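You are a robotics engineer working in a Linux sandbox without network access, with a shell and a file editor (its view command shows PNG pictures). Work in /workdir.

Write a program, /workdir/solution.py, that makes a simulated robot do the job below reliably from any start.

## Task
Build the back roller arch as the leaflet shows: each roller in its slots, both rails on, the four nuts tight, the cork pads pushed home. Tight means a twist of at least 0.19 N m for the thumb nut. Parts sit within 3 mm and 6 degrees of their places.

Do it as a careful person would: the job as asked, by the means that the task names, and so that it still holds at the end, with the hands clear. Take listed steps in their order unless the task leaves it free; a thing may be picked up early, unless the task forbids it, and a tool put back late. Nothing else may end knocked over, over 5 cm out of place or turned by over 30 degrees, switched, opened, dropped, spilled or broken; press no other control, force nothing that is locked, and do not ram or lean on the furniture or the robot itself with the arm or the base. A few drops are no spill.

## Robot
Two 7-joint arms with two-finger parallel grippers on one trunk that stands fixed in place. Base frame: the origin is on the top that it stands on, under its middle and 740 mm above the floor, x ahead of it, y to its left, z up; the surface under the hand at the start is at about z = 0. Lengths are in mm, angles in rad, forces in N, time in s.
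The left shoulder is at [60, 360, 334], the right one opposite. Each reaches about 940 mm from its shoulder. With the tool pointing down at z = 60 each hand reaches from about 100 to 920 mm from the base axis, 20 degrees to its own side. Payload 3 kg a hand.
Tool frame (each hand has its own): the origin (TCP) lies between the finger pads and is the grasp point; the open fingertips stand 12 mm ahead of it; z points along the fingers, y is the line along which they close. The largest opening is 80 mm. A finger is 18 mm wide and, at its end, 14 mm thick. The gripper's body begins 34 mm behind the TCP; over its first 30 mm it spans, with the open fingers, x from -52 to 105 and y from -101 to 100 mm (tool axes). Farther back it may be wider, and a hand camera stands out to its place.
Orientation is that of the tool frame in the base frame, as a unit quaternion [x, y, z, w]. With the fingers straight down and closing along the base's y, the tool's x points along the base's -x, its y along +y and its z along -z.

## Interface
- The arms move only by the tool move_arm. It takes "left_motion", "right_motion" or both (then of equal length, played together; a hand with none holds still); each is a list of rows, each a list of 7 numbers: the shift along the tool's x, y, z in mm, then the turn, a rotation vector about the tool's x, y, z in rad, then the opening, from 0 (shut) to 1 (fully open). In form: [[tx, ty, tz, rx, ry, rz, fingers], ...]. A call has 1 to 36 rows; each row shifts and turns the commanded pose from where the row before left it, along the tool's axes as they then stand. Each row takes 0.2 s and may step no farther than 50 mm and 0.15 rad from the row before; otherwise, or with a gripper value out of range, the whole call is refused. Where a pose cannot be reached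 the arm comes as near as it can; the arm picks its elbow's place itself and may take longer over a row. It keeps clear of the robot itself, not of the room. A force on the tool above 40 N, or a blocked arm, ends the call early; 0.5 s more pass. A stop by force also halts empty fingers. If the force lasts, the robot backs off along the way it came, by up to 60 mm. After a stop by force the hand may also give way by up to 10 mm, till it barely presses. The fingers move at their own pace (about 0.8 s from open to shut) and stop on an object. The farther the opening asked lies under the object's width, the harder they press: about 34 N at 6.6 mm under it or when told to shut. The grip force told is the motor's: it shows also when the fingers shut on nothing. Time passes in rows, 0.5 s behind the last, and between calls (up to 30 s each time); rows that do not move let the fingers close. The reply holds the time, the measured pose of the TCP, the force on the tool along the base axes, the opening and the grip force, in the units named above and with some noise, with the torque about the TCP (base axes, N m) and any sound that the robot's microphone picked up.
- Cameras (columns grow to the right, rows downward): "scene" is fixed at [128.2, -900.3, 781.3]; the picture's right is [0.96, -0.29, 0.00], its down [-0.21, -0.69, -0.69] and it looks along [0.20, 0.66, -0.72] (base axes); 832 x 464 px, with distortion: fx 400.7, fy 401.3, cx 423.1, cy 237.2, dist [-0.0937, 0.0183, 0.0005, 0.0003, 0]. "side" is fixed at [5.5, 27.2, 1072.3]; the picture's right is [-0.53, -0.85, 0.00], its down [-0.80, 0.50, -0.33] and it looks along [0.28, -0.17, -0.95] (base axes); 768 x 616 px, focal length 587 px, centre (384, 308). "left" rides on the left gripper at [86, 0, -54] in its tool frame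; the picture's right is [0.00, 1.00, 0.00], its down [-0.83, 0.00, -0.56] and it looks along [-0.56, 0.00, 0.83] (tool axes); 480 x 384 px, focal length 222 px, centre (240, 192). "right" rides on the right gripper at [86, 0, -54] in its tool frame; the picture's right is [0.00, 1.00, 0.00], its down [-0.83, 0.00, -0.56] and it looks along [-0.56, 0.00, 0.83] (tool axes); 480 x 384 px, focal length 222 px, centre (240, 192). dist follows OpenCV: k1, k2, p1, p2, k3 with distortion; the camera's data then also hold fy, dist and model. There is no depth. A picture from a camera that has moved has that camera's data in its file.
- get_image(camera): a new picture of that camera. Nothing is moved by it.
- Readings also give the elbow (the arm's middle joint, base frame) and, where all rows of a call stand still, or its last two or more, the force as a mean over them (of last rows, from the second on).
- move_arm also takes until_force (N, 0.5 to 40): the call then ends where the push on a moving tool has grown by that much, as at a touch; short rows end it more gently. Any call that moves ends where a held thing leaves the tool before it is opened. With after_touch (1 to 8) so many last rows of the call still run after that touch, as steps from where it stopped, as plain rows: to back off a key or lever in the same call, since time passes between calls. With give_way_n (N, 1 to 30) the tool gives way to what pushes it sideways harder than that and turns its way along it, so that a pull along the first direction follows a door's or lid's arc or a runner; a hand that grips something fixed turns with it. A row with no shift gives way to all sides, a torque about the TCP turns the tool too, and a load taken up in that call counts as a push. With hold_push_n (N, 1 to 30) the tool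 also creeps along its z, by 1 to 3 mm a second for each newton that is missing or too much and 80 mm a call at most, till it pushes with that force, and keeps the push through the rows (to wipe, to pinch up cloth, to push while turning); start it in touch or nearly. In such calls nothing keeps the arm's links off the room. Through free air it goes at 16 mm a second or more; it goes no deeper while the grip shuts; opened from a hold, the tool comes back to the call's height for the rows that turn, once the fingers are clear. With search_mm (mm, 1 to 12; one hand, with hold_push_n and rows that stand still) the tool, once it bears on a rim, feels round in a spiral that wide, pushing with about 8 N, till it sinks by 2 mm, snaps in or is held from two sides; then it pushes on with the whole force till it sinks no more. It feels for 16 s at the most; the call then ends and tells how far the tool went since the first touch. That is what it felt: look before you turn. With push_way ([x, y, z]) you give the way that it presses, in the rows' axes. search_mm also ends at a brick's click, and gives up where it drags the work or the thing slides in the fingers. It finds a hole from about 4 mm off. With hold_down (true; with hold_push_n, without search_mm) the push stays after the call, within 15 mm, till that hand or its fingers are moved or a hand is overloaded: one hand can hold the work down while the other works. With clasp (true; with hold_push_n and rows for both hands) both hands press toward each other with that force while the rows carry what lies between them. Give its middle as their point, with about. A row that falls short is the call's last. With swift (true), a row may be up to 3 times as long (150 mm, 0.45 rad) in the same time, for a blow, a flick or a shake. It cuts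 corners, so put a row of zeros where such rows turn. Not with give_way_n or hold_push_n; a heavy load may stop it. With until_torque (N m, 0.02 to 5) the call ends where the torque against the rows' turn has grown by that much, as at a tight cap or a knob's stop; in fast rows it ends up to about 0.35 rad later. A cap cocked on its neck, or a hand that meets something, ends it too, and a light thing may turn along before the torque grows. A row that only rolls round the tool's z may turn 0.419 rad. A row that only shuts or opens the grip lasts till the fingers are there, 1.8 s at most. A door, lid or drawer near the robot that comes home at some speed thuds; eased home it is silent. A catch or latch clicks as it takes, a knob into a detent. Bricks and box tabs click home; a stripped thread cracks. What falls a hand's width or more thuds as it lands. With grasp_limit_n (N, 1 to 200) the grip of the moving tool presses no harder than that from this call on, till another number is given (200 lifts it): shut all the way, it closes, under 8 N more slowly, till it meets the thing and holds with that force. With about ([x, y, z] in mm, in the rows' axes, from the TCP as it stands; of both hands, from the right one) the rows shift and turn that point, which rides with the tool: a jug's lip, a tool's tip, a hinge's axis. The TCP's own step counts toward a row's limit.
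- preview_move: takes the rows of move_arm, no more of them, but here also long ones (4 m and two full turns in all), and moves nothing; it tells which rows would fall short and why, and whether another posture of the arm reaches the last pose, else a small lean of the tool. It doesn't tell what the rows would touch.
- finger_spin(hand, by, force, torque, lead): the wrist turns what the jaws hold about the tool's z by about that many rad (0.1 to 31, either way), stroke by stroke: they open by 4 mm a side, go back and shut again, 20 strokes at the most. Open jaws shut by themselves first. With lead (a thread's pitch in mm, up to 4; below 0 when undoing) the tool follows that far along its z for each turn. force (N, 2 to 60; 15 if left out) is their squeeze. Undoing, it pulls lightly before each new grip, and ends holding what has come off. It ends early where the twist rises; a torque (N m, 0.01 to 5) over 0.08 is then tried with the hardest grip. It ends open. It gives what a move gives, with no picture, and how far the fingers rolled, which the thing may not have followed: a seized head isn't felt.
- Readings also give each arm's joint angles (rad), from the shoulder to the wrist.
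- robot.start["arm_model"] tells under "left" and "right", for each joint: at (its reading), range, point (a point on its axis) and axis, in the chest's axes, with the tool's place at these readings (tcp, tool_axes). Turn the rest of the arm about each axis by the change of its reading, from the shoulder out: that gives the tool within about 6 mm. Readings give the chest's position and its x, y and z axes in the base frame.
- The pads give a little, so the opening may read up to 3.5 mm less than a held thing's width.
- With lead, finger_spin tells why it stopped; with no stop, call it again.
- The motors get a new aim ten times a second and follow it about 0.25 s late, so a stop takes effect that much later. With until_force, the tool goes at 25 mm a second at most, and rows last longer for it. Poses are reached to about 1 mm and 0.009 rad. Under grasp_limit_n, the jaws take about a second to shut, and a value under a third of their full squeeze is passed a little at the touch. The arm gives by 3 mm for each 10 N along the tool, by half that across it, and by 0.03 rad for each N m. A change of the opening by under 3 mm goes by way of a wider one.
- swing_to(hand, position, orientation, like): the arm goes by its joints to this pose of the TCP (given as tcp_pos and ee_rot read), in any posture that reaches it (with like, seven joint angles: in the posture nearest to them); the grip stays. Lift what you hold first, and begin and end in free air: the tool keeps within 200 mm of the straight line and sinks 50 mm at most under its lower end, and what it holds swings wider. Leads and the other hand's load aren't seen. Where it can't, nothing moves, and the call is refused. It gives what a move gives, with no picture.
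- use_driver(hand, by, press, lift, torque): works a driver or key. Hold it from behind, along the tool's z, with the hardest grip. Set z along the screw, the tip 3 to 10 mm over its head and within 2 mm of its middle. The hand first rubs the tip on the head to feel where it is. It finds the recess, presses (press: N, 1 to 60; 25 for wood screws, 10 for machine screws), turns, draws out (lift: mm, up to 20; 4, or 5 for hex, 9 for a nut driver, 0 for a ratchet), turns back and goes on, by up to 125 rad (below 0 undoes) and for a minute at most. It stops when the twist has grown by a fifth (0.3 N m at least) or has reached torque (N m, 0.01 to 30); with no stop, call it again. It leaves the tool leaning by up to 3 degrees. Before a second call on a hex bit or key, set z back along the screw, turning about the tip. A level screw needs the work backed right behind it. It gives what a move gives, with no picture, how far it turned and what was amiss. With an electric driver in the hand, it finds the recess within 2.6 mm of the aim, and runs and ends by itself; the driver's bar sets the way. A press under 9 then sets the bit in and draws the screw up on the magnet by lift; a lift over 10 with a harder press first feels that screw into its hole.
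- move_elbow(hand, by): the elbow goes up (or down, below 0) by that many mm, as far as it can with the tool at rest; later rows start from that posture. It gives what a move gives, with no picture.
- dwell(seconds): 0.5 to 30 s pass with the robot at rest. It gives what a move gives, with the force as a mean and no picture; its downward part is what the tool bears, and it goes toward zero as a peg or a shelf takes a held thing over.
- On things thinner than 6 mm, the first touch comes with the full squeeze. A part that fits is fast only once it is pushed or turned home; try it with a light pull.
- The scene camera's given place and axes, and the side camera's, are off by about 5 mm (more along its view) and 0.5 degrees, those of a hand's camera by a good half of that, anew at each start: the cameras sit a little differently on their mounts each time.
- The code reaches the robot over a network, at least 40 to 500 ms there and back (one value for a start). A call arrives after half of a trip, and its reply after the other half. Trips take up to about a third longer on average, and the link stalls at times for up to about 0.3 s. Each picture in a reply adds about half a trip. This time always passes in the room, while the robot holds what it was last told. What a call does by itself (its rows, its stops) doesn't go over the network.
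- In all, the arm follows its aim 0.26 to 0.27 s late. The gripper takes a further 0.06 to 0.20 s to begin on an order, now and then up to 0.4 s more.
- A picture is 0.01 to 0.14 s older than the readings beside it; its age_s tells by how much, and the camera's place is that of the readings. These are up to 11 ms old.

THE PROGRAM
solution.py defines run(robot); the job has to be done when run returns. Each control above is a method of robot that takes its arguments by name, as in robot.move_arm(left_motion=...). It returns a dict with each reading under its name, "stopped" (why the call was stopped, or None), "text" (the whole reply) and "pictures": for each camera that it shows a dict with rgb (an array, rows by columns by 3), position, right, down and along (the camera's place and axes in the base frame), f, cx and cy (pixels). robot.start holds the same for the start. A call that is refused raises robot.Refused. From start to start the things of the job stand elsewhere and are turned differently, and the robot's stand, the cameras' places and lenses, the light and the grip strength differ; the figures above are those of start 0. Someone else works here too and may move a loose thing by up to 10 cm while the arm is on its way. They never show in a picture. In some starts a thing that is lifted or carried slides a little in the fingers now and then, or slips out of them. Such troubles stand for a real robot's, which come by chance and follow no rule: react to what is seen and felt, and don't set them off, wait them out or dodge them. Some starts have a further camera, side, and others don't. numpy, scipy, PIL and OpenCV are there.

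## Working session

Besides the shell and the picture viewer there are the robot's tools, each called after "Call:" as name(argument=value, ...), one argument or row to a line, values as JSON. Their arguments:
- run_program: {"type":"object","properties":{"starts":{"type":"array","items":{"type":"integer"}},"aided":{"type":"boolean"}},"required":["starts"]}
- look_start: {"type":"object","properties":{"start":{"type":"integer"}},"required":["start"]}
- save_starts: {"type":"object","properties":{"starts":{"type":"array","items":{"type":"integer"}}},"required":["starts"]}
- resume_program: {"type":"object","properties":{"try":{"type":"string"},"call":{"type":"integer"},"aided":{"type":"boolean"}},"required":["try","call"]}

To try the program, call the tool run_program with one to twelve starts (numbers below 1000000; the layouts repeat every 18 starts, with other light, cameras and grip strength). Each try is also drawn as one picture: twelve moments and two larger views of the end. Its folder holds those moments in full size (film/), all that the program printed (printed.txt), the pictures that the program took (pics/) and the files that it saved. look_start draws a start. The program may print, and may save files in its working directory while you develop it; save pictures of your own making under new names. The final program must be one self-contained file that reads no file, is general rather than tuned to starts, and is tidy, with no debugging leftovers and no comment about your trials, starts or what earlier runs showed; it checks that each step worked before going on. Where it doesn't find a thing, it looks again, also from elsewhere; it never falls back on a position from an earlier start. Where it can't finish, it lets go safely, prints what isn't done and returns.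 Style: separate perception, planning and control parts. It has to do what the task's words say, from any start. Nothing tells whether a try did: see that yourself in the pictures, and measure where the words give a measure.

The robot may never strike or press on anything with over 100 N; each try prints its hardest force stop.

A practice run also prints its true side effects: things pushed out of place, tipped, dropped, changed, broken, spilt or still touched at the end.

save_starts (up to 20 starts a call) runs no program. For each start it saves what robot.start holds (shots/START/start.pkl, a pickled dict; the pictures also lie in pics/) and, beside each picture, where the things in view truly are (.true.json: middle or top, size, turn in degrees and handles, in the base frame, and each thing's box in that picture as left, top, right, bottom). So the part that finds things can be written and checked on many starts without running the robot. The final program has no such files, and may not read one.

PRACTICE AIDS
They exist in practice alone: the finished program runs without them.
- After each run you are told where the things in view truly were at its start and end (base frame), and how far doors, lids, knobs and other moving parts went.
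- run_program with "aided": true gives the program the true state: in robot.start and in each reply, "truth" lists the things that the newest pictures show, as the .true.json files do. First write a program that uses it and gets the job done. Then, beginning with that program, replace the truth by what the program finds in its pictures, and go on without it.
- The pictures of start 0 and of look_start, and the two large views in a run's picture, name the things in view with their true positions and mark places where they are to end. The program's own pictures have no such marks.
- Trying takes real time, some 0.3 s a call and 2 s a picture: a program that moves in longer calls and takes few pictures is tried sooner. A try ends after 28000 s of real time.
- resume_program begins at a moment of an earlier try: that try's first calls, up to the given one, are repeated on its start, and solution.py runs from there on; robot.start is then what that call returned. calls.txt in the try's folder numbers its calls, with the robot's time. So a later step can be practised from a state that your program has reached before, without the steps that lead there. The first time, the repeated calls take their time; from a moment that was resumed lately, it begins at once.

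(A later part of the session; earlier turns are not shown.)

```bash
cd /workdir && ls && wc -l src/* && cat build.sh && cat src/00_head.py src/10_geometry.py src/20_parts.py
```

```text
build.sh
dev
pics
runs
shots
solution.py
src
start0
tmp
    24 src/00_head.py
   182 src/10_geometry.py
   148 src/20_parts.py
   116 src/30_robot.py
   517 src/40_perception.py
   189 src/50_planning.py
   309 src/55_grips.py
   212 src/60_control.py
   289 src/70_skills.py
   100 src/80_job.py
  2086 total
#!/bin/bash
# usage: build.sh [final | extra files...]
cd /workdir
if [ "$1" = final ]; then cat src/*.py | grep -v '# dev$' | sed 's/Refused as refusal:/Refused:/' > solution.py
else cat src/*.py "$@" dev/trace.py > solution.py; fi
python3 -m py_compile solution.py && wc -l solution.py; rm -rf __pycache__
"""Builds the back roller arch as its leaflet shows: rollers, rails, thumb nuts, cork pads.

The parts of this file, each using only those before it:
  Geometry    poses and shapes
  Models      the things of the job and the robot's own body
  Perception  finds and measures the things in the hand cameras' pictures
  Planning    chooses grips, postures, paths and viewpoints
  Control     drives the arms and the grippers
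  The job     runs the steps in order and checks each of them

Lengths are in mm. Angles are in degrees, except for joint angles and rotation vectors.
"""
import heapq
import itertools
from collections import namedtuple
from functools import cached_property, lru_cache
from typing import NamedTuple

import cv2
import numpy as np
from scipy import ndimage
from scipy.spatial import ConvexHull, cKDTree
from scipy.spatial.transform import Rotation


# ======================================================================================
# Geometry
# ======================================================================================

def unit(v):
    v = np.asarray(v, float)
    return v / np.maximum(np.linalg.norm(v, axis=-1, keepdims=True), 1e-12)


def length(v):
    return np.linalg.norm(v, axis=-1)


def dot(a, b):
    return np.sum(a * b, axis=-1)


def pose(position=(0, 0, 0), rotation=np.eye(3)):
    out = np.eye(4)
    out[:3, 3], out[:3, :3] = position, rotation
    return out


def shift(x=0.0, y=0.0, z=0.0):
    return pose((x, y, z))


def turn(x=0.0, y=0.0, z=0.0):
    return pose(rotation=Rotation.from_rotvec((x, y, z), degrees=True).as_matrix())


def inverse(place):
    return pose(-place[:3, :3].T @ place[:3, 3], place[:3, :3].T)


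def apply(place, points):
    return np.asarray(points, float) @ place[:3, :3].T + place[:3, 3]


def rotation_between(a, b):
    """The rotation vector, in the axes of pose a, that turns it into pose b."""
    return Rotation.from_matrix(a[:3, :3].T @ b[:3, :3]).as_rotvec()


def difference(a, b):
    """The distance and the angle between two poses."""
    return length(b[:3, 3] - a[:3, 3]), np.degrees(length(rotation_between(a, b)))


def between(a, b, share):
    rotation = Rotation.from_rotvec(share * rotation_between(a, b)).as_matrix()
    return pose(a[:3, 3] + share * (b[:3, 3] - a[:3, 3]), a[:3, :3] @ rotation)


def heading(place):
    return np.degrees(np.arctan2(place[1, 0], place[0, 0]))


def angle(u, v):
    return np.degrees(np.arccos(np.clip(dot(unit(u), unit(v)), -1, 1)))


def thinned(points, spacing):
    """Indices of the first point in each cell of a grid."""
    cells = np.floor(points / spacing).astype(np.int64) + 2 ** 15
    return np.sort(np.unique(cells @ (2 ** 16) ** np.arange(points.shape[1]), return_index=True)[1])


def spread_out(points, count):
    """So many of the points, as far from each other as can be."""
    chosen, distances = [0], np.full(len(points), np.inf)
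    while len(chosen) < min(count, len(points)):
        distances = np.minimum(distances, length(points - points[chosen[-1]]))
        chosen.append(np.argmax(distances))
    return points[chosen]


def box(xs, ys, zs):
    return np.array(list(itertools.product(xs, ys, zs)), float)


def prism(outline, ys):
    """An outline in x and z, drawn out along y."""
    return np.array([(x, y, z) for x, z in outline for y in ys], float)


def lathe(profile, sides=24):
    """A profile of (z, radius), turned about the z axis."""
    angles = np.arange(sides) * 2 * np.pi / sides
    return np.array([(r * np.cos(a), r * np.sin(a), z) for z, r in profile for a in angles])


def mirrored(pieces, axis):
    return pieces + [piece * np.where(np.arange(3) == axis, -1, 1) for piece in pieces]


UP = np.array([0.0, 0.0, 1.0])
DOWN = turn(y=180)
FAR = 30.0
GLOBE = lathe([(np.cos(a), np.sin(a)) for a in np.linspace(0.2, np.pi - 0.2, 7)], 12) * 1.05
Edges = namedtuple('Edges', 'points tangents normals_a normals_b')
Skin = namedtuple('Skin', 'points normals')


class Shape:
    """A rigid shape: the union of convex pieces, each given by its corners."""

    def __init__(self, pieces, spacing=3.0):
        self.pieces, self.spacing = pieces, spacing
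        self.hulls = [ConvexHull(piece) for piece in pieces]
        self.planes = [np.unique(hull.equations.round(7), axis=0) for hull in self.hulls]
        self.corners = np.vstack(pieces)
        self.centres = np.array([(piece.min(0) + piece.max(0)) / 2 for piece in pieces])
        self.radii = np.array([length(p - c).max() for p, c in zip(pieces, self.centres)])

    def gaps(self, points):
        """How far at least each point lies outside the shape; negative inside."""
        return np.min([(planes[:, :3] @ points.T + planes[:, 3:]).max(0) for planes in self.planes], axis=0)

    def hides(self, points, eye, grown=-0.1):
        """Which points the shape hides from the eye."""
        hidden = np.zeros(len(points), bool)
        rays = eye - points
        offsets = eye - self.centres
        along = np.clip(unit(rays) @ offsets.T, 0, length(rays)[:, None])
        near = dot(offsets, offsets) + along * (along - 2 * unit(rays) @ offsets.T) < (self.radii + grown) ** 2
        for piece in np.flatnonzero(near.any(0)):
            planes, some = self.planes[piece], np.flatnonzero(near[:, piece] & ~hidden)
            heights = points[some] @ planes[:, :3].T + planes[:, 3] - grown
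            slopes = rays[some] @ planes[:, :3].T + 1e-9
            crossings = -heights / slopes
            hidden[some] = (np.where(slopes < 0, crossings, 0).max(1, initial=0)
                            < np.where(slopes > 0, crossings, 1).min(1, initial=1))
        return hidden

    def _exposed(self, points, normals):
        """Which surface points aren't buried in another piece."""
        return self.gaps(points + 0.005 * normals) > 0

    @cached_property
    def edges(self):
        """Points along all edges, with the normals of the two faces that meet there."""
        rows = []
        for hull in self.hulls:
            normals = hull.equations[:, :3]
            for face, corner in zip(*np.nonzero(hull.neighbors > np.arange(len(normals))[:, None])):
                other = hull.neighbors[face, corner]
                if normals[face] @ normals[other] < 0.99999:
                    a, b = hull.points[np.delete(hull.simplices[face], corner)]
                    count, tangent = max(1, round(length(b - a) / self.spacing)), unit(b - a)
                    rows += [(a + (b - a) * (i + 0.5) / count, tangent, normals[face], normals[other])
                             for i in range(count)]
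        points, tangents, normals_a, normals_b = np.array(rows).transpose(1, 0, 2)
        keep = np.all([self._exposed(points - 0.03 * unit(np.cross(np.cross(own, other), own)), own)
                       for own, other in ((normals_a, normals_b), (normals_b, normals_a))], axis=0)
        return Edges(points[keep], tangents[keep], normals_a[keep], normals_b[keep])

    @cached_property
    def skin(self):
        """Evenly spread points of the surface, with their normals."""
        random, points, normals = np.random.default_rng(0), [], []
        for hull in self.hulls:
            corners = hull.points[hull.simplices]
            areas = length(np.cross(corners[:, 1] - corners[:, 0], corners[:, 2] - corners[:, 0]))
            faces = random.choice(len(areas), int(2 * areas.sum() / self.spacing ** 2) + 1, p=areas / areas.sum())
            points.append(np.einsum('nc,ncx->nx', random.dirichlet(np.ones(3), len(faces)), corners[faces]))
            normals.append(hull.equations[faces, :3])
        points, normals = np.vstack(points), np.vstack(normals)
        keep = np.flatnonzero(self._exposed(points, normals))
        keep = keep[thinned(points[keep], self.spacing)]
        return Skin(points[keep], normals[keep])

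    @cached_property
    def cloud(self):
        """Points that stand for the shape as an obstacle."""
        return np.vstack([self.edges.points[thinned(self.edges.points, 2)], self.skin.points])

    @cached_property
    def sparse(self):
        return self.cloud[thinned(self.cloud, 6)]


# ======================================================================================
# Models: the things of the job
# ======================================================================================

Rest = namedtuple('Rest', 'pose span')


class Kind(Shape):
    """One sort of thing, with x along its length.

    Its rests are the ways in which it can lie, each with the span of headings that need to be told apart.
    """

    def __init__(self, name, colour, pieces, rests=(Rest(np.eye(4), 180),), spin_axis=None, spacing=3.0):
        super().__init__(pieces, spacing)
        self.name, self.colour, self.rests, self.spin_axis = name, colour, rests, spin_axis
        self.middle = (self.corners.min(0) + self.corners.max(0)) / 2
        self.radius = length(self.corners - self.middle).max()


class Body:
    """A thing where it is believed to be. Once it is built in, its seat is its pose on the frame."""

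    def __init__(self, kind, place):
        self.kind, self.pose, self.seat = kind, place, None

    @property
    def middle(self):
        return apply(self.pose, self.kind.middle)

    @property
    def cloud(self):
        return apply(self.pose, self.kind.cloud)

    def gaps(self, points):
        return self.kind.gaps(apply(inverse(self.pose), points))

    def hides(self, points, eye, grown=-0.1):
        local = inverse(self.pose)
        return self.kind.hides(apply(local, points), apply(local, eye), grown)


SLOT_PITCH, ARCH_END, PLATE_END_TOP, BAR_TOP, STUD_TOP = 40, 145, 30, 26, 50
STUD_X, STUD_Y, PEG_X, RAIL_THICKNESS, NUT_HEIGHT = 166, 66, 167, 7, 15


def arch(x):
    """How high the arch rises over its flat ends."""
    return 45 * max(0.0, 1 - (x / ARCH_END) ** 2)


def frame_pieces():
    def top(x):
        return PLATE_END_TOP - 0.3 + arch(x)

    plate, foot, slot = (57, 75), 2.3, 4.4
    quarter = [box((ARCH_END, 185), plate, (foot, top(185))),
               lathe([(29, 3), (STUD_TOP - 1.5, 3), (STUD_TOP, 2)], 16) + (STUD_X, STUD_Y, 0),
               lathe([(25, 3.5), (36, 3.5), (37, 2.5)], 16) + (PEG_X, 26, 0)]
    for a, b in ((k * SLOT_PITCH + slot, (k + 1) * SLOT_PITCH - slot) for k in range(4)):
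        outline = [(a, foot), (a, top(a) - 3), (a + 1.7, top(a + 1.7))]
        if b < ARCH_END:
            outline += [((a + b) / 2, top((a + b) / 2)), (b - 1.7, top(b - 1.7)), (b, top(b) - 3), (b, foot)]
        else:
            outline += [(ARCH_END, top(ARCH_END)), (ARCH_END, foot)]
        quarter.append(prism(outline, plate))
    slots = [box((x - slot, x + slot), plate, (foot, top(x) - 10.7)) for x in SLOT_PITCH * np.arange(-3, 4)]
    bar = box((148, 184.6), (-57, 57), (4.3, BAR_TOP))
    return mirrored(mirrored(quarter, 0) + slots, 1) + mirrored([bar], 0)


def rail_pieces():
    xs = np.linspace(0, ARCH_END, 11)
    half = [prism([(x, arch(x) + z) for x in pair for z in (0, RAIL_THICKNESS)], (-9, 9))
            for pair in zip(xs, xs[1:])]
    end = box((ARCH_END, 185), (-9, 9), (0, RAIL_THICKNESS))
    return mirrored(half + [end, hole(RAIL_THICKNESS) + (STUD_X, 0, 0)], 0)


def hole(z):
    """A disc that barely stands out of a face and so gives the rim of a screw hole as an edge."""
    return lathe([(z - 1, 3.3), (z + 0.05, 3.3)], 16)


def roller_pieces(drum_profiles):
    profiles = drum_profiles + [[(50, 4), (73, 4), (74, 3)], [(-1, 7), (20, 7)]]
    return mirrored([lathe(profile)[:, [2, 0, 1]] for profile in profiles], 0)


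def pad_pieces():
    angles = np.linspace(0, np.pi, 13)
    across, high = np.sign(np.cos(angles)) * np.abs(np.cos(angles)) ** 0.6, np.abs(np.sin(angles)) ** 0.6
    corners = []
    for x, half_width, top in ((29, 17.1, 28.3), (40, 15.5, 27.7), (44, 12.8, 25.2), (45.8, 10.4, 21)):
        section = list(zip(half_width * across, 14.4 + (top - 14.4) * high)) + [(half_width, 0), (-half_width, 0)]
        corners += [(side * x, y, z) for y, z in section for side in (1, -1)]
    return [np.array(corners)]


def rack_pieces(slots):
    middles = (np.arange(slots) - (slots - 1) / 2) * 56
    cuts = [middles[0] - 20, *(middles[:, None] + (-5.5, 5.5)).ravel(), middles[-1] + 20]
    bar = [box(cuts[i:i + 2], (57, 75), (0, 20 if i % 2 else 30)) for i in range(len(cuts) - 1)]
    return mirrored(bar, 1) + [box((-10, 10), (-57, 57), (0, 5))]


def roller_kind(name, colour, drum_profiles):
    return Kind(name, colour, roller_pieces(drum_profiles), (Rest(shift(z=18), 180),), spin_axis=0)


FRAME = Kind('frame', 'wood', frame_pieces())
RIDGED = roller_kind('ridged roller', 'wood', [[(x - 4.21, 14.8), (x - 0.7, 18), (x + 0.7, 18), (x + 4.21, 14.8)]
                                               for x in 35 + 8.42 * np.arange(-2, 3)])
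BALL = roller_kind('ball roller', 'teal', [[(35 + 22.9 * np.cos(a), 18.1 * np.sin(a))
                                            for a in np.linspace(0.2, np.pi - 0.2, 14)]])
SMOOTH = roller_kind('smooth roller', 'walnut', [[(14, 16), (16, 18.1), (54, 18.1), (56, 16)]])
ROLLERS = (RIDGED, BALL, SMOOTH)
RAIL = Kind('rail', 'walnut', rail_pieces(), (Rest(np.eye(4), 180), Rest(shift(y=26, z=9) @ turn(x=90), 360)))
NUT = Kind('thumb nut', 'brass', [lathe([(5.5, 12.9), (13.5, 12.9), (NUT_HEIGHT, 12)], 32),
                                  lathe([(0, 7), (6, 7)], 16), hole(NUT_HEIGHT)],
           (Rest(np.eye(4), 1), Rest(shift(z=NUT_HEIGHT) @ turn(x=180), 1)), spin_axis=2)
PAD = Kind('cork pad', 'wood', pad_pieces(), (Rest(np.eye(4), 180), Rest(shift(y=14, z=17) @ turn(x=90), 360)))
RACKS = (Kind('long rack', 'wood', rack_pieces(4)), Kind('short rack', 'wood', rack_pieces(3)))
LEAFLET = Kind('leaflet', 'paper', [apply(shift(z=5) @ turn(y=30), box((0, 2), (-210, 210), (0, 294)))],
               (Rest(np.eye(4), 120),), spacing=5.0)


AXLE_HEIGHTS = {0: 68.0, 40: 64.6, 80: 54.3, 120: 37.2}


def roller_seats(*xs):
    return [shift(x, 0, AXLE_HEIGHTS[abs(x)]) @ turn(z=90) for x in xs]


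# The leaflet's steps in their order: the kind of part, and its poses on the frame.
STEPS = {RIDGED: roller_seats(0, -80, 80), BALL: roller_seats(-40, 40), SMOOTH: roller_seats(-120, 120),
         RAIL: [shift(0, y, PLATE_END_TOP) for y in (-STUD_Y, STUD_Y)],
         NUT: [shift(x, y, PLATE_END_TOP + RAIL_THICKNESS) for x in (-STUD_X, STUD_X) for y in (-STUD_Y, STUD_Y)],
         PAD: [shift(x, 0, BAR_TOP) @ turn(z=90) for x in (-PEG_X, PEG_X)]}


def level(kind, place):
    """The same pose of a thing; a roller's is spun so that its z points up."""
    if kind not in ROLLERS:
        return place
    across = unit(np.cross(UP, place[:3, 0]))
    return pose(place[:3, 3], np.column_stack([place[:3, 0], across, np.cross(place[:3, 0], across)]))
```

```bash
cd /workdir && cat src/30_robot.py src/50_planning.py
```

```text
# ======================================================================================
# Models: the robot
# ======================================================================================

SIDES = ('left', 'right')
OTHER = {'left': 'right', 'right': 'left'}
FINGERTIP, WIDEST, BASE_RADIUS = 12.3, 80.0, 97.0
CAMERA_MOUNT = pose((86, 0, -53.7), [[0, -0.8274, -0.5616], [1, 0, 0], [0, -0.5616, 0.8274]])
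POLE = np.array([(0, 0, 15, 52), (0, 0, 60, 45), (35, 0, 90, 32), (65, 0, 90, 28), (-50, 0, 90, 35)]
                + [(22 - 0.18 * z, 0, z, 24) for z in range(125, 1000, 35)], float)


@lru_cache(maxsize=None)
def hand_shape(opening, with_camera=True):
    """The gripper in the tool frame: two fingers, palm, camera bracket, camera and wrist."""
    inner = opening / 2
    finger = np.vstack([box((-9, 9), (inner, inner + 14), (FINGERTIP,)),
                        box((-10.5, 10.5), (inner, inner + 28), (-24, -34))])
    palm = np.vstack([box((-18, 18), (-98, 98), (-34,)), box((-23, 23), (-101, 101), (-40,)),
                      box((-32, 32), (-40, 40), (-90, -120)), box((-22, 22), (-103, 103), (-120,))])
    camera = [box((-52, 0), (-18, 18), (-43, -85)), box((0, 105), (-22, 22), (-36, -95))]
    return Shape(mirrored([finger], 1) + [palm] + (camera if with_camera else []))


class Arm:
    """Kinematics and bulk of one arm, in the joint angles that the robot reads."""
    UPPER, OFFSET, FORE, WRIST, HAND = 316.0, 82.5, 384.0, 88.0, 207.0
    ZERO = np.array([0, 0, 0, 0, 0, np.pi, np.pi])
    LINKS = [(0, 0, 0), (0, 0, -90), (0, UPPER, 90), (OFFSET, 0, 90), (-OFFSET, FORE, -90), (0, 0, 90),
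             (WRIST, HAND, 90)]
    # Balls (x, y, z, radius) that fill the base, from the shoulder, and each link, in its own frame.
    BASE = [(0, 0, -320, 76), (-40, 35, -320, 58), (-40, -35, -320, 58), (-85, 45, -320, 58), (-85, -45, -320, 58), (0, 0, -270, 70), (0, 0, -215, 62),
            (0, 0, -170, 60)]
    BALLS = [[(0, -75, 0, 58), (0, -30, 0, 60), (0, -25, -70, 55), (0, 0, -120, 60)],
             [(0, 0, 30, 58), (0, 0, 75, 58), (0, -70, 25, 55), (0, -120, 0, 58), (0, -170, 0, 58)],
             [(0, 0, -100, 58), (20, 10, -55, 55), (80, 60, 0, 54), (80, 20, 0, 54)],
             [(0, 0, 20, 54), (0, 0, 60, 54), (-65, 55, 10, 55), (-82, 100, 0, 56)],
             [(0, 0, -240, 55), (0, 15, -200, 50), (0, 55, -160, 38), (0, 78, -115, 32), (0, 85, -70, 34),
              (0, 80, 0, 50), (0, 35, 0, 50)],
             [(0, 0, 5, 50), (45, 10, 0, 46), (88, 35, 0, 48), (88, -10, 0, 48)],
             [(0, 0, -175, 46), (0, 0, -135, 46), (0, -60, -125, 30)]]
    HAND_BALLS = [(0, y, z, 32) for y in (-75, -25, 25, 75) for z in (-55, -95)] + [
        (45, 0, -70, 25), (86, 0, -60, 28), (0, 25, -10, 25), (0, -25, -10, 25)]

    def __init__(self, model, chest):
        self.shoulder = np.round(chest) + model['point'][0]
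        self.low, self.high = np.array(model['range'], float).T
        mirror = np.sign(model['axis'][0][2])
        self.sign = np.array([mirror, 1, mirror, -1, mirror, -1, mirror])
        self.base = np.array(self.BASE, float) + (*self.shoulder, 0)
        balls = self.BALLS + [self.HAND_BALLS]
        self.part_of_ball = np.repeat(np.arange(8), [len(some) for some in balls])
        self.local_balls = np.vstack(balls).astype(float)
        for link in range(7):
            self.local_balls[self.part_of_ball == link, 1 + link % 2] *= mirror

    def frames(self, joints):
        """Poses of the seven links, (..., 7, 4, 4); the last one is the tool's."""
        angles = np.asarray(joints, float) * self.sign + self.ZERO
        out = np.empty(angles.shape + (4, 4))
        frame = pose(self.shoulder)
        for i, (a, d, twist) in enumerate(self.LINKS):
            c, s = np.cos(angles[..., i]), np.sin(angles[..., i])
            ct, st = np.cos(np.radians(twist)), np.sin(np.radians(twist))
            step = np.zeros(c.shape + (4, 4))
            step[..., 0, 0], step[..., 0, 1] = c, -s
            step[..., 1, 0], step[..., 1, 1] = s * ct, c * ct
            step[..., 2, 0], step[..., 2, 1] = s * st, c * st
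            step[..., :, 2], step[..., :, 3] = (0, -st, ct, 0), (a, -st * d, ct * d, 1)
            frame = frame @ step
            out[..., i, :, :] = frame
        return out

    def tool(self, joints):
        return self.frames(joints)[..., 6, :, :]

    def balls(self, joints):
        """The balls of the moving links and of the hand in the base frame, (..., count, 4)."""
        frames = self.frames(joints)[..., np.minimum(self.part_of_ball, 6), :, :]
        out = np.einsum('...nij,nj->...ni', frames[..., :3], self.local_balls[:, :3]) + frames[..., 3]
        out[..., 3] = self.local_balls[:, 3]
        return out

    def postures(self, tool, step=0.03):
        """All postures that put the tool at this pose, sampled along the last joint."""
        last = np.tile(np.arange(self.low[6], self.high[6], step) * self.sign[6] + self.ZERO[6], 2)
        branch = np.repeat([1, -1], len(last) // 2)
        x7, y7, z7 = tool[:3, :3].T
        x6, y6 = np.cos(last)[:, None] * x7 - np.sin(last)[:, None] * y7, -z7
        wrist = tool[:3, 3] - self.HAND * z7 - self.WRIST * x6 - self.shoulder
        span, out = length(wrist), unit(wrist)
        upper, fore = np.hypot(self.UPPER, self.OFFSET), np.hypot(self.FORE, self.OFFSET)
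        upper_skew, fore_skew = np.arctan2(self.OFFSET, self.UPPER), np.arctan2(self.OFFSET, self.FORE)
        with np.errstate(invalid='ignore'):
            at_elbow = np.arccos((upper ** 2 + fore ** 2 - span ** 2) / (2 * upper * fore))
            at_wrist = np.arccos((fore ** 2 + span ** 2 - upper ** 2) / (2 * fore * span)) + fore_skew
            a, b = dot(out, x6), dot(out, y6)
            q6 = np.arctan2(a, b) + branch * np.arccos(np.cos(at_wrist) / np.hypot(a, b))
        q4 = at_elbow - np.pi - upper_skew - fore_skew
        z5 = np.sin(q6)[:, None] * x6 + np.cos(q6)[:, None] * y6
        x5 = np.cos(q6)[:, None] * x6 - np.sin(q6)[:, None] * y6
        x4 = -unit(out - dot(out, z5)[:, None] * z5)
        q5 = np.arctan2(-dot(x5, np.cross(x4, z5)), dot(x5, x4))
        z3 = np.sin(q4)[:, None] * x4 + np.cos(q4)[:, None] * z5
        x3 = np.cos(q4)[:, None] * x4 - np.sin(q4)[:, None] * z5
        found = []
        for lean in (1, -1):
            q1 = np.arctan2(lean * z3[:, 1], lean * z3[:, 0])
            q2 = lean * np.arccos(np.clip(z3[:, 2], -1, 1))
            z2 = np.stack([-np.sin(q1), np.cos(q1), 0 * q1], axis=1)
            q3 = np.arctan2(dot(x3, z2), dot(x3, np.cross(z2, z3)))
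            found.append(np.stack([q1, q2, q3, q4, q5, q6 % (2 * np.pi), last], axis=1))
        joints = (np.vstack(found) - self.ZERO) * self.sign
        return joints[np.all((joints >= self.low) & (joints <= self.high), axis=1)]


# ======================================================================================
# Planning: postures, paths and viewpoints
# ======================================================================================

ARM_MARGIN, TRAVEL_MARGIN = 12.0, 20.0


class Obstacles:
    """All that stands on the table, the robot's pole included, as a cloud of points."""

    def __init__(self, clouds):
        points = np.vstack([ball[:3] + ball[3] * GLOBE for ball in POLE] + clouds)
        self.tree = cKDTree(points, balanced_tree=False)
        self.by_y = np.ascontiguousarray(points[np.argsort(points[:, 1])].T, np.float32)

    def gaps(self, points, reach=FAR):
        """How far each point is from the nearest obstacle, the table aside, up to a reach."""
        return np.minimum(self.tree.query(points, distance_upper_bound=reach)[0], reach)

    def hand_gap(self, tool, opening, reach=FAR):
        """How far the hand is from the nearest obstacle, the table aside, up to a reach."""
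        hand, gap = hand_shape(round(opening)), reach
        corners = apply(tool, hand.corners)
        low, high = np.float32(corners.min(0) - reach), np.float32(corners.max(0) + reach)
        near = self.by_y[:, slice(*np.searchsorted(self.by_y[1], (low[1], high[1])))]
        near = near[:, (near[2] > low[2]) & (near[2] < high[2]) & (near[0] > low[0]) & (near[0] < high[0])]
        near = tool[:3, :3].T @ (near - tool[:3, 3:])
        for piece, planes in zip(hand.pieces, hand.planes):
            some = near
            for axis, (low, high) in enumerate(zip(piece.min(0) - gap, piece.max(0) + gap)):
                some = some[:, (some[axis] > low) & (some[axis] < high)]
            gap = (planes[:, :3] @ some + planes[:, 3:]).max(0).min(initial=gap)
            if gap < 0:
                break
        return gap


def hand_floor(tool, opening):
    """The height of the hand's lowest point."""
    return apply(tool, hand_shape(round(opening)).corners)[:, 2].min()


def ball_gaps(these, those):
    """The least gap between two sets of balls, each (..., count, 4)."""
    these, those = these[..., :, None, :], those[..., None, :, :]
    return (length(these[..., :3] - those[..., :3]) - these[..., 3] - those[..., 3]).min((-1, -2))


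def as_balls(points):
    return np.c_[points, np.zeros(len(points))]


class ArmPlanner:
    """Finds postures and paths for one arm while the other one stands still."""

    def __init__(self, arm, joints, obstacles, other_arm, other_joints):
        self.arm, self.joints, self.obstacles = arm, joints, obstacles
        self.other_balls = np.vstack([other_arm.base, other_arm.balls(other_joints) + (0, 0, 0, 16)])

    def robot_balls(self, posture):
        """The whole robot but for this arm's wrist and hand."""
        return np.vstack([POLE, self.other_balls, self.arm.base, self.arm.balls(posture)[self.arm.part_of_ball < 5]])

    def arm_gaps(self, postures):
        """For each posture, how near the arm comes to the robot, and its links to the room."""
        balls, part = self.arm.balls(postures), self.arm.part_of_ball
        links, outer = balls[:, (part >= 2) & (part < 7)], balls[:, part >= 4]
        to_room = np.minimum(self.obstacles.gaps(links[..., :3], 60 + FAR), links[..., 2]) - links[..., 3]
        return np.min([to_room.min(1), ball_gaps(balls[:, part >= 1], self.other_balls),
                       ball_gaps(outer, self.arm.base), ball_gaps(outer, balls[:, part <= 1]),
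                       ball_gaps(balls[:, part == 7], balls[:, part == 4])], axis=0)

    def strain(self, postures):
        """How awkward postures are: near a joint's end, or with elbow or wrist turned over."""
        room = np.minimum(postures - self.arm.low, self.arm.high - postures)
        cramped = np.maximum(0, 1 - room / (0.3, 0.3, 0.3, 0.05, 0.3, 0.2, 0.25))
        stretched = np.maximum(0, 0.9 - postures[..., 3])
        return 3 * dot(cramped, cramped) + 20 * stretched ** 2 + postures ** 2 @ (0.25, 0, 0.6, 0, 0.4, 0, 0)

    def posture(self, tool, near=None, within=np.inf, pull=0.5):
        """The best free posture for a tool pose and its cost, or None. Postures close to near are preferred."""
        near = self.joints if near is None else near
        postures = self.arm.postures(tool)
        travel = np.abs(postures - near).max(1, initial=0)
        postures, costs = postures[travel < within], (self.strain(postures) + pull * travel)[travel < within]
        order = np.argsort(costs)
        for batch in (order[:2], order[2:32:3], order[32::6]):
            free = batch[self.arm_gaps(postures[batch]) > ARM_MARGIN] if len(batch) else batch
            if len(free):
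                return postures[free[0]], costs[free[0]]
        return None

    def path_is_free(self, start, goal, opening, load):
        """Whether the joints can go straight from start to goal, with load (points in the tool frame) in hand."""
        postures = np.linspace(start, goal, 2 + int(np.abs(goal - start).max() / 0.035))
        arm_gaps = self.arm_gaps(postures)
        if arm_gaps.min() < min(ARM_MARGIN, arm_gaps[0], arm_gaps[-1]) - 1:
            return False
        tools = self.arm.tool(postures)
        points = tools[:, :3, 3]
        if (points[:, 2].min() < points[[0, -1], 2].min() - 40
                or length(points - np.linspace(points[0], points[-1], len(points))).max() > 170):
            return False

        def gap(i):
            gaps = [self.obstacles.hand_gap(tools[i], opening), hand_floor(tools[i], opening)]
            if len(load):
                carried = apply(tools[i], load)
                gaps += [self.obstacles.gaps(carried).min(), carried[:, 2].min(),
                         ball_gaps(as_balls(carried[::3]), self.robot_balls(postures[i])) - 10]
            return min(gaps)

        needed = np.minimum(*(gap(end) - 3 + 0.1 * length(points - points[end]) for end in (0, -1)))
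        return all(gap(i) > min(need, TRAVEL_MARGIN) for i, need in enumerate(needed))

    def free_roll(self, posture, sink):
        """How far in rad the hand can roll back and on about its z, when it has sunk so far from a posture."""
        limits = []
        for way in (-1, 1):
            rolls = way * np.arange(0, 4.01, 0.2)
            postures = posture + np.outer(rolls, np.eye(7)[6] * self.arm.sign)
            free = ((postures[:, 6] > self.arm.low[6] + 0.3) & (postures[:, 6] < self.arm.high[6] - 0.3)
                    & (self.arm_gaps(postures) > ARM_MARGIN)
                    & [self.obstacles.hand_gap(shift(z=-sink) @ tool, 20, 5) > 4 for tool in self.arm.tool(postures)])
            limits.append(rolls[np.argmin(np.r_[free[1:], False])])
        return limits

    def waypoints(self, goal, random):
        """Postures by way of which the arm might get to the goal: above both ends, between them and at random."""
        found = []
        for share, lift in itertools.product((0, 0.25, 0.5, 0.75, 1), (0, 50, 110, 220)):
            near = self.joints + share * (goal - self.joints)
            choice = self.posture(shift(z=lift) @ self.arm.tool(near), near, pull=3)
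            if choice:
                found.append(choice[0])
        centres = self.joints + random.random((150, 1)) * (goal - self.joints)
        scattered = np.clip(centres + random.normal(0, 0.6, (150, 7)), self.arm.low + 0.1, self.arm.high - 0.1)
        tools = self.arm.tool(scattered)
        sensible = (self.arm_gaps(scattered) > FAR - 1) & (tools[:, 2, 3] > 100) & (tools[:, 2, 2] < -0.3)
        return found + list(scattered[sensible][:40])

    def route(self, goal, opening, load, barred, random):
        """The postures of a short free path to the goal, or None. No leg of it heads for a barred posture first."""
        def usable(a, b):
            return (not (a is self.joints and any(np.abs(b - posture).max() < 0.05 for posture in barred))
                    and self.path_is_free(a, b, opening, load))

        def effort(a, b):
            return 0.5 + length((a - b) * (1, 1.3, 0.8, 1, 0.5, 0.5, 0.4))

        if usable(self.joints, goal):
            return [goal]
        nodes = [self.joints, goal] + self.waypoints(goal, random)
        queue, reached = [(0.0, 0.0, [0])], set()
        while queue:
            _, spent, path = heapq.heappop(queue)
            here = path[-1]
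            if here in reached or (here and not usable(nodes[path[-2]], nodes[here])):
                continue
            if here == 1:
                return [nodes[i] for i in path[1:]]
            reached.add(here)
            for i in set(range(len(nodes))) - reached:
                cost = spent + effort(nodes[here], nodes[i])
                heapq.heappush(queue, (cost + (effort(nodes[i], goal) if i != 1 else 0), cost, path + [i]))
        return None

    def viewpoints(self, target, distance, opening, unlike=(), slants=(0, 22, 40)):
        """Tool poses with postures from which the hand's camera sees the target, the handiest first.

        They differ as far as is easy from the tool poses in unlike. A slant is the view's angle from straight down.
        """
        sight = unit((-0.41, 0, 0.912))
        found = []
        for yaw, slant in itertools.product(range(0, 360, 30), slants):
            tool = turn(z=yaw) @ turn(y=24 - slant) @ DOWN
            tool[:3, 3] = target - apply(tool, distance * sight + CAMERA_MOUNT[:3, 3])
            if min(hand_floor(tool, opening), self.obstacles.hand_gap(tool, opening)) < FAR:
                continue
            choice = self.posture(tool)
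            if choice:
                line = np.linspace(target, apply(tool, CAMERA_MOUNT[:3, 3]), 20)[2:]
                hidden = (ball_gaps(as_balls(line), self.robot_balls(choice[0])) < 5
                          or self.obstacles.gaps(line[4:]).min() < 10)
                alike = sum(max(0, 1 - difference(tool, other)[1] / 100) for other in unlike)
                found.append((choice[1] + 6 * alike + 20 * hidden, len(found), tool, choice[0]))
        return [(tool, joints) for _, _, tool, joints in sorted(found)]
```

```bash
cd /workdir && cat src/55_grips.py
```

```text
# ======================================================================================
# Planning: how a part gets to its seat
# ======================================================================================

BACK_OFF, RAISE, RUN_UP, LEAST_GAP = 60.0, 50.0, 8.0, 1.5
SCREWING_HEIGHT = 57.5
READY = np.array([0.3, 0.2, 0.0, 2.2, 0.0, 0.7, -0.8])
PARKS = [np.array([swivel - 1.1, -0.2, -swivel, 2.25, 0.0, 1.1, 0.0]) for swivel in (0.0, -1.05, 1.05)]

Option = namedtuple('Option', 'cost pose')
Reach = namedtuple('Reach', 'cost side tool backed raised')
Transfer = namedtuple('Transfer', 'cost body grip pick put seat')
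Shove = namedtuple('Shove', 'cost body start way')


def cheapest(plans):
    return min(filter(None, plans), key=lambda plan: plan.cost, default=None)


def by_cost(plans):
    return sorted(plans, key=lambda plan: plan.cost)


def both_ways(*values):
    return sorted({sign * value for value in values for sign in (1, -1)})


def backed(tool):
    """From where the empty hand comes to a pose."""
    return tool @ shift(z=-BACK_OFF)


def raised(tool):
    """From where the loaded hand comes to a pose."""
    return shift(z=RAISE) @ tool


def low_grip(x, pitch):
    """A grip with the fingertips just over the table."""
    tool = shift(x) @ turn(y=pitch) @ DOWN @ shift(z=-4)
    return shift(z=1.2 - hand_floor(tool, 0)) @ tool


class Handling(NamedTuple):
    width: float    # between the fingers that hold the part
    opening: float  # between those that fetch it
    release: float  # between those that leave it at its seat
    clear: float    # over its seat, where it doesn't touch the frame yet
    drop: float     # over its seat, where it is let go
    grips: list     # poses of the tool on the part
    turns: list     # those that leave the part as it is
    headings: list  # in which it can be pushed over the table
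    heights: list   # at which the fingertips can push it


FLIPS = [Option(0, turn(z=yaw)) for yaw in (0, 180)]
HANDLING = {
    **dict.fromkeys(ROLLERS, Handling(
        width=13.3, opening=28, release=20, clear=34, drop=0,
        grips=by_cost(Option(abs(pitch) / 4 + back / 3, turn(y=pitch) @ shift(z=back) @ DOWN)
                      for pitch in both_ways(0, 8) for back in (0, 6)),
        turns=by_cost(Option(abs(roll) / 15, turn(x=roll) @ flip.pose)
                      for roll in both_ways(0, 8, 16, 24) for flip in FLIPS),
        headings=[0, 180], heights=[8])),
    RAIL: Handling(
        width=17.7, opening=28, release=24, clear=26, drop=12,
        grips=by_cost(Option(abs(roll) / 4 + abs(x) / 30 + back / 6,
                             shift(x, 0, arch(x) + RAIL_THICKNESS / 2) @ turn(x=roll) @ shift(z=back) @ DOWN)
                      for x in both_ways(22, 60) for roll in both_ways(0, 6, 11, 16, 21) for back in (3.5, 6.5)),
        turns=FLIPS, headings=[0, 180], heights=[2.5, 17, 27]),
    NUT: Handling(
        width=25.2, opening=40, release=34, clear=18, drop=9,
        grips=by_cost(Option(abs(pitch) / 10, low_grip(0, pitch)) for pitch in (0, -20, 20, 40)),
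        turns=[Option(0, turn(z=105 * k)) for k in range(24)], headings=list(range(0, 360, 45)), heights=[4]),
    PAD: Handling(
        width=33.4, opening=46, release=39, clear=16, drop=4,
        grips=by_cost(Option(abs(pitch) / 10 + abs(x) / 15, low_grip(x, pitch))
                      for x in both_ways(0, 24) for pitch in (0, -20, 20, 40)),
        turns=FLIPS, headings=[0, 90, 180, 270], heights=[4])}


def park_posture(arm, point):
    """The resting posture that leaves the other hand most room at a point."""
    hand = as_balls([(*point[:2], z) for z in (100, 200, 300, 400)])
    return max(PARKS, key=lambda posture: min(220, ball_gaps(hand, arm.balls(posture))))


class PartPlanner:
    """Plans the next move of one part: onto a seat, or else to where it can be gripped better.

    Tool poses near those that failed before cost extra, so that a new try differs from the last.
    """

    def __init__(self, scene, arms, failures, body, seats=(), ignored=()):
        self.scene, self.arms, self.failures, self.body, self.seats = scene, arms, failures, body, seats
        self.handling, self.obstacles = HANDLING[body.kind], Obstacles(scene.clouds(body, *ignored))
        self.seatings = {}

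    def arm_planner(self, side, tool):
        other = self.arms[OTHER[side]]
        return ArmPlanner(self.arms[side], READY, self.obstacles, other, park_posture(other, tool[:3, 3]))

    def reach(self, side, tool, cost):
        """The postures with which one arm comes to a tool pose and leaves it, or None."""
        planner, postures = self.arm_planner(side, tool), []
        amid = planner.posture(between(tool, between(backed(tool), raised(tool), 0.5), 0.6), pull=0.1)
        for end in (tool, backed(tool), raised(tool)):
            found = amid and planner.posture(end, amid[0], within=0.6, pull=3)
            if not found:
                return None
            postures.append(found[0])
        failed = sum(np.all(np.less(difference(tool, other), (4, 4))) for other in self.failures[side])
        return Reach(cost + max(amid[1], planner.strain(postures[0])) + 6 * failed, side, tool, *postures[1:])

    def crowding(self, poses):
        """The cost of the hand's least gap at these pairs of tool pose and opening; None if there is no room."""
        gap = 10.0
        for tool, opening in poses:
            if hand_floor(tool, opening) < 0.9 or (gap := self.obstacles.hand_gap(tool, opening, gap)) < LEAST_GAP:
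                return None
        return 10 / gap - 1

    def hold(self, side, place, grip, opening):
        """The best way for an arm to hold the part by a grip while the part is at a place, or None."""
        best = None
        if length(place[:2, 3] - self.arms[side].shoulder[:2]) > 1000:
            return None
        for cost, twist in self.handling.turns:
            if best and best.cost < cost + 0.8:
                break
            tool = place @ twist @ grip.pose
            crowding = self.crowding([(tool @ shift(z=-back), opening) for back in (0, 12, 30, BACK_OFF)]
                                     + [(shift(z=up) @ tool, self.handling.width) for up in (12, 30, RAISE)])
            if crowding is not None and not (best and best.cost < cost + crowding + 0.3):
                best = cheapest([best, self.reach(side, tool, cost + crowding)])
        return best

    def picks(self, place):
        """Pairs of grip and reach by which the part can be taken from a place, the plainest grips first."""
        return ((grip, pick) for grip in self.handling.grips for side in SIDES
                if (pick := self.hold(side, place, grip, self.handling.opening)))

    def put(self, side, grip, seat):
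        """The best way for an arm to bring the part to a seat, or None. A nut needs room to be turned there."""
        put = self.hold(side, shift(z=self.handling.drop) @ self.scene.frame.pose @ seat, grip, self.handling.release)
        if not put or self.body.kind is not NUT:
            return put
        back, on = self.arm_planner(side, put.tool).free_roll(put.raised, RAISE)
        return put._replace(cost=put.cost + 6 / (on - back)) if on - back > 0.7 else None

    def seating(self, side, grip):
        """The best way to a seat for the part in this grip, with that seat, or None."""
        if (side, id(grip)) not in self.seatings:
            fit_for_it = self.body.kind is not NUT or angle(grip.pose[:3, 2], -UP) < 1
            pairs = [(put, seat) for seat in self.seats if fit_for_it and (put := self.put(side, grip, seat))]
            self.seatings[side, id(grip)] = min(pairs, key=lambda pair: pair[0].cost, default=None)
        return self.seatings[side, id(grip)]

    def direct(self, place):
        """The best transfer from a place straight to a seat, or None."""
        best = None
        for grip, side in itertools.product(self.handling.grips, SIDES):
            if (not best or grip.cost + 0.8 < best.cost) and (seating := self.seating(side, grip)):
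                cost = grip.cost + seating[0].cost
                if (not best or cost < best.cost) and (pick := self.hold(side, place, grip, self.handling.opening)):
                    best = cheapest([best, Transfer(cost + pick.cost, self.body, grip, pick, *seating)])
        return best

    def room_around(self, place):
        """How far the part would lie from everything else, up to a few centimetres."""
        points = apply(place, self.body.kind.sparse)
        return min(self.obstacles.gaps(points).min(),
                   *(length(points[:, :2] - arm.shoulder[:2]).min() - BASE_RADIUS for arm in self.arms.values()))

    def free_places(self, sides):
        """Open places on the table for the part, first those that are handiest for these arms."""
        kind, room = self.body.kind, self.scene.room
        spots = room.grid[::5, ::5][room.bare[::5, ::5]]
        costs = length(spots - self.body.middle[:2]) / 400
        for z, reach in ((15, 70), (70, 110)):
            costs -= self.obstacles.gaps(np.c_[spots, np.full(len(spots), z)], reach) / 20
        for side in sides:
            costs += ((length(spots - self.arms[side].shoulder[:2]) - 500) / 170) ** 4
        tried = []
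        for spot in spots[np.argsort(costs)]:
            if len(tried) < 40 and all(length(spot - other) > 55 for other in tried):
                tried.append(spot)
                for yaw in range(0, kind.rests[0].span, 30):
                    place = shift(*spot) @ turn(z=yaw) @ kind.rests[0].pose
                    if room.is_bare(apply(place, kind.sparse)) and self.room_around(place) > 20:
                        yield place

    def aside(self, keep_free=None):
        """The best transfer to a place from which the part can go on, or away from some points, or None."""
        picks = list(itertools.islice(self.picks(self.body.pose), 4))
        grip, pick = min(picks, key=lambda pair: pair[0].cost + pair[1].cost, default=(None, None))
        if not pick:
            return None
        seaters = [seating[0] for side in SIDES for other in self.handling.grips[:4]
                   if (seating := self.seating(side, other))]
        found = []
        for place in self.free_places({pick.side, (cheapest(seaters) or pick).side}):
            if keep_free is not None and cKDTree(keep_free).query(apply(place, self.body.kind.sparse))[0].min() < 130:
                continue
            put = self.hold(pick.side, place, grip, self.handling.opening)
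            onward = put and (self.direct(place) if self.seats else put)
            if onward:
                found.append(Transfer(5 + grip.cost + pick.cost + put.cost + onward.cost, self.body, grip, pick, put, None))
            if len(found) >= 6:
                break
        return cheapest(found)

    def push(self, way, height):
        """The best start for the shut fingertips, at this height, to push the part along a way, or None."""
        cloud, best = self.body.cloud, None
        for tilt, lean, yaw in itertools.product((0, -15, 15, -30, 30), (0, -15), (90, 270, 0, 180)):
            cost = abs(tilt) / 10 + abs(lean) / 20
            if best and cost > best.cost:
                continue
            tool = (turn(z=np.degrees(np.arctan2(way[1], way[0]))) @ turn(x=tilt) @ turn(y=lean) @ turn(z=yaw)
                    @ DOWN @ shift(z=-FINGERTIP))
            behind = self.body.middle - (self.body.kind.radius + 40) * unit(way)
            tool = shift(*behind[:2], height - hand_floor(tool, 0)) @ tool
            for _ in range(25):
                gap = hand_shape(0).gaps(apply(inverse(tool), cloud)).min()
                tool = shift(*gap * unit(way)) @ tool
                if gap < 0.3:
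                    break
            else:
                continue
            start, end = shift(*-RUN_UP * unit(way)) @ tool, shift(*way) @ tool
            path = [between(start, end, share) for share in np.linspace(0, 1, 2 + int(length(way) / 12))]
            crowding = self.crowding([(step, 0) for step in path + [raised(start), raised(end)]])
            for side in SIDES if crowding is not None else ():
                first, last = self.reach(side, start, cost + crowding), self.reach(side, end, 0)
                if first and last and np.abs(first.raised - last.raised).max() < 1:
                    best = cheapest([best, first._replace(cost=first.cost + last.cost / 2)])
        return best

    def cost_from(self, place):
        """What it would cost to get the part from a place to a seat, if need be by way of another place."""
        if onward := self.direct(place):
            return onward.cost
        picks = () if self.body.kind is RAIL else self.picks(place)
        return next((10 + grip.cost + pick.cost for grip, pick in picks), np.inf)

    def shove(self):
        """The best push along the table after which the part can be fetched, or None."""
        place, best = self.body.pose, None
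        needed, as_it_lies = min(5, self.room_around(place) - 2), self.cost_from(place)
        for yaw in self.handling.headings:
            direction = (turn(z=yaw) @ place)[:3, 0]
            for distance in range(20, 260, 20):
                moved = shift(*distance * direction) @ place
                if (self.room_around(moved) < needed or (best and best.cost < 6 + distance / 50)
                        or not self.scene.room.is_on_table(apply(moved, self.body.kind.sparse))):
                    break
                onward = self.cost_from(moved)
                for height in self.handling.heights if onward < as_it_lies - 3 else ():
                    cost = 4 + onward + distance / 50 + height / 12
                    if (not best or cost < best.cost) and (start := self.push(distance * direction, height)):
                        best = cheapest([best, Shove(cost + start.cost / 2, self.body, start, distance * direction)])
        return best

    def press(self, spot):
        """The best way to press the shut fingertips down at a pose on the part, or None."""
        best = None
        for pitch, yaw in itertools.product((0, -12, 12, 25), range(0, 360, 90)):
            tool = turn(z=yaw) @ turn(y=pitch) @ DOWN @ shift(z=-FINGERTIP)
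            tool = spot @ shift(z=-hand_floor(tool, 0)) @ tool
            crowding = self.crowding([(shift(z=up) @ tool, 0) for up in (0, 20, RAISE)])
            for side in SIDES if crowding is not None else ():
                best = cheapest([best, self.reach(side, tool, abs(pitch) / 4 + crowding)])
        return best


def plan_move(scene, arms, failures, kind):
    """The next move towards filling a seat with a loose part of this kind, or None."""
    seats = scene.free_seats(kind)
    planners = [PartPlanner(scene, arms, failures, body, seats) for body in scene.loose(kind)]
    best = cheapest(planner.direct(planner.body.pose) for planner in planners)
    for limit, means in ((13, PartPlanner.aside), (14, PartPlanner.shove)):
        for planner in planners:
            if not best or best.cost > limit:
                best = cheapest([best, means(planner)])
    if not best or best.cost > 24:
        best = cheapest([best] + [plan_clearing(scene, arms, failures, body, seats) for body in scene.loose(kind)])
    return best


def plan_clearing(scene, arms, failures, body, seats):
    """A move that takes another loose part out of the way of this one, or None."""
    movable = [other for kind in STEPS for other in scene.loose(kind) if other is not body]
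    planner = PartPlanner(scene, arms, failures, body, seats, ignored=movable)
    wish = cheapest([planner.direct(body.pose), planner.shove()]) or planner.aside()
    if not wish or not movable:
        return None
    shoving = isinstance(wish, Shove)
    hand = hand_shape(0 if shoving else planner.handling.opening)
    both = np.vstack([apply(body.pose, body.kind.sparse), apply((wish.start if shoving else wish.pick).tool, hand.sparse)])
    swept = np.vstack([both + step for step in np.linspace((0, 0, 0), wish.way if shoving else RAISE * UP, 12)])
    swept = swept[swept[:, 2] < 60]
    gaps = [other.gaps(swept).min() for other in movable]
    if min(gaps) > 8:
        return None
    move = PartPlanner(scene, arms, failures, movable[np.argmin(gaps)]).aside(keep_free=swept)
    return move and move._replace(cost=move.cost + wish.cost)
```

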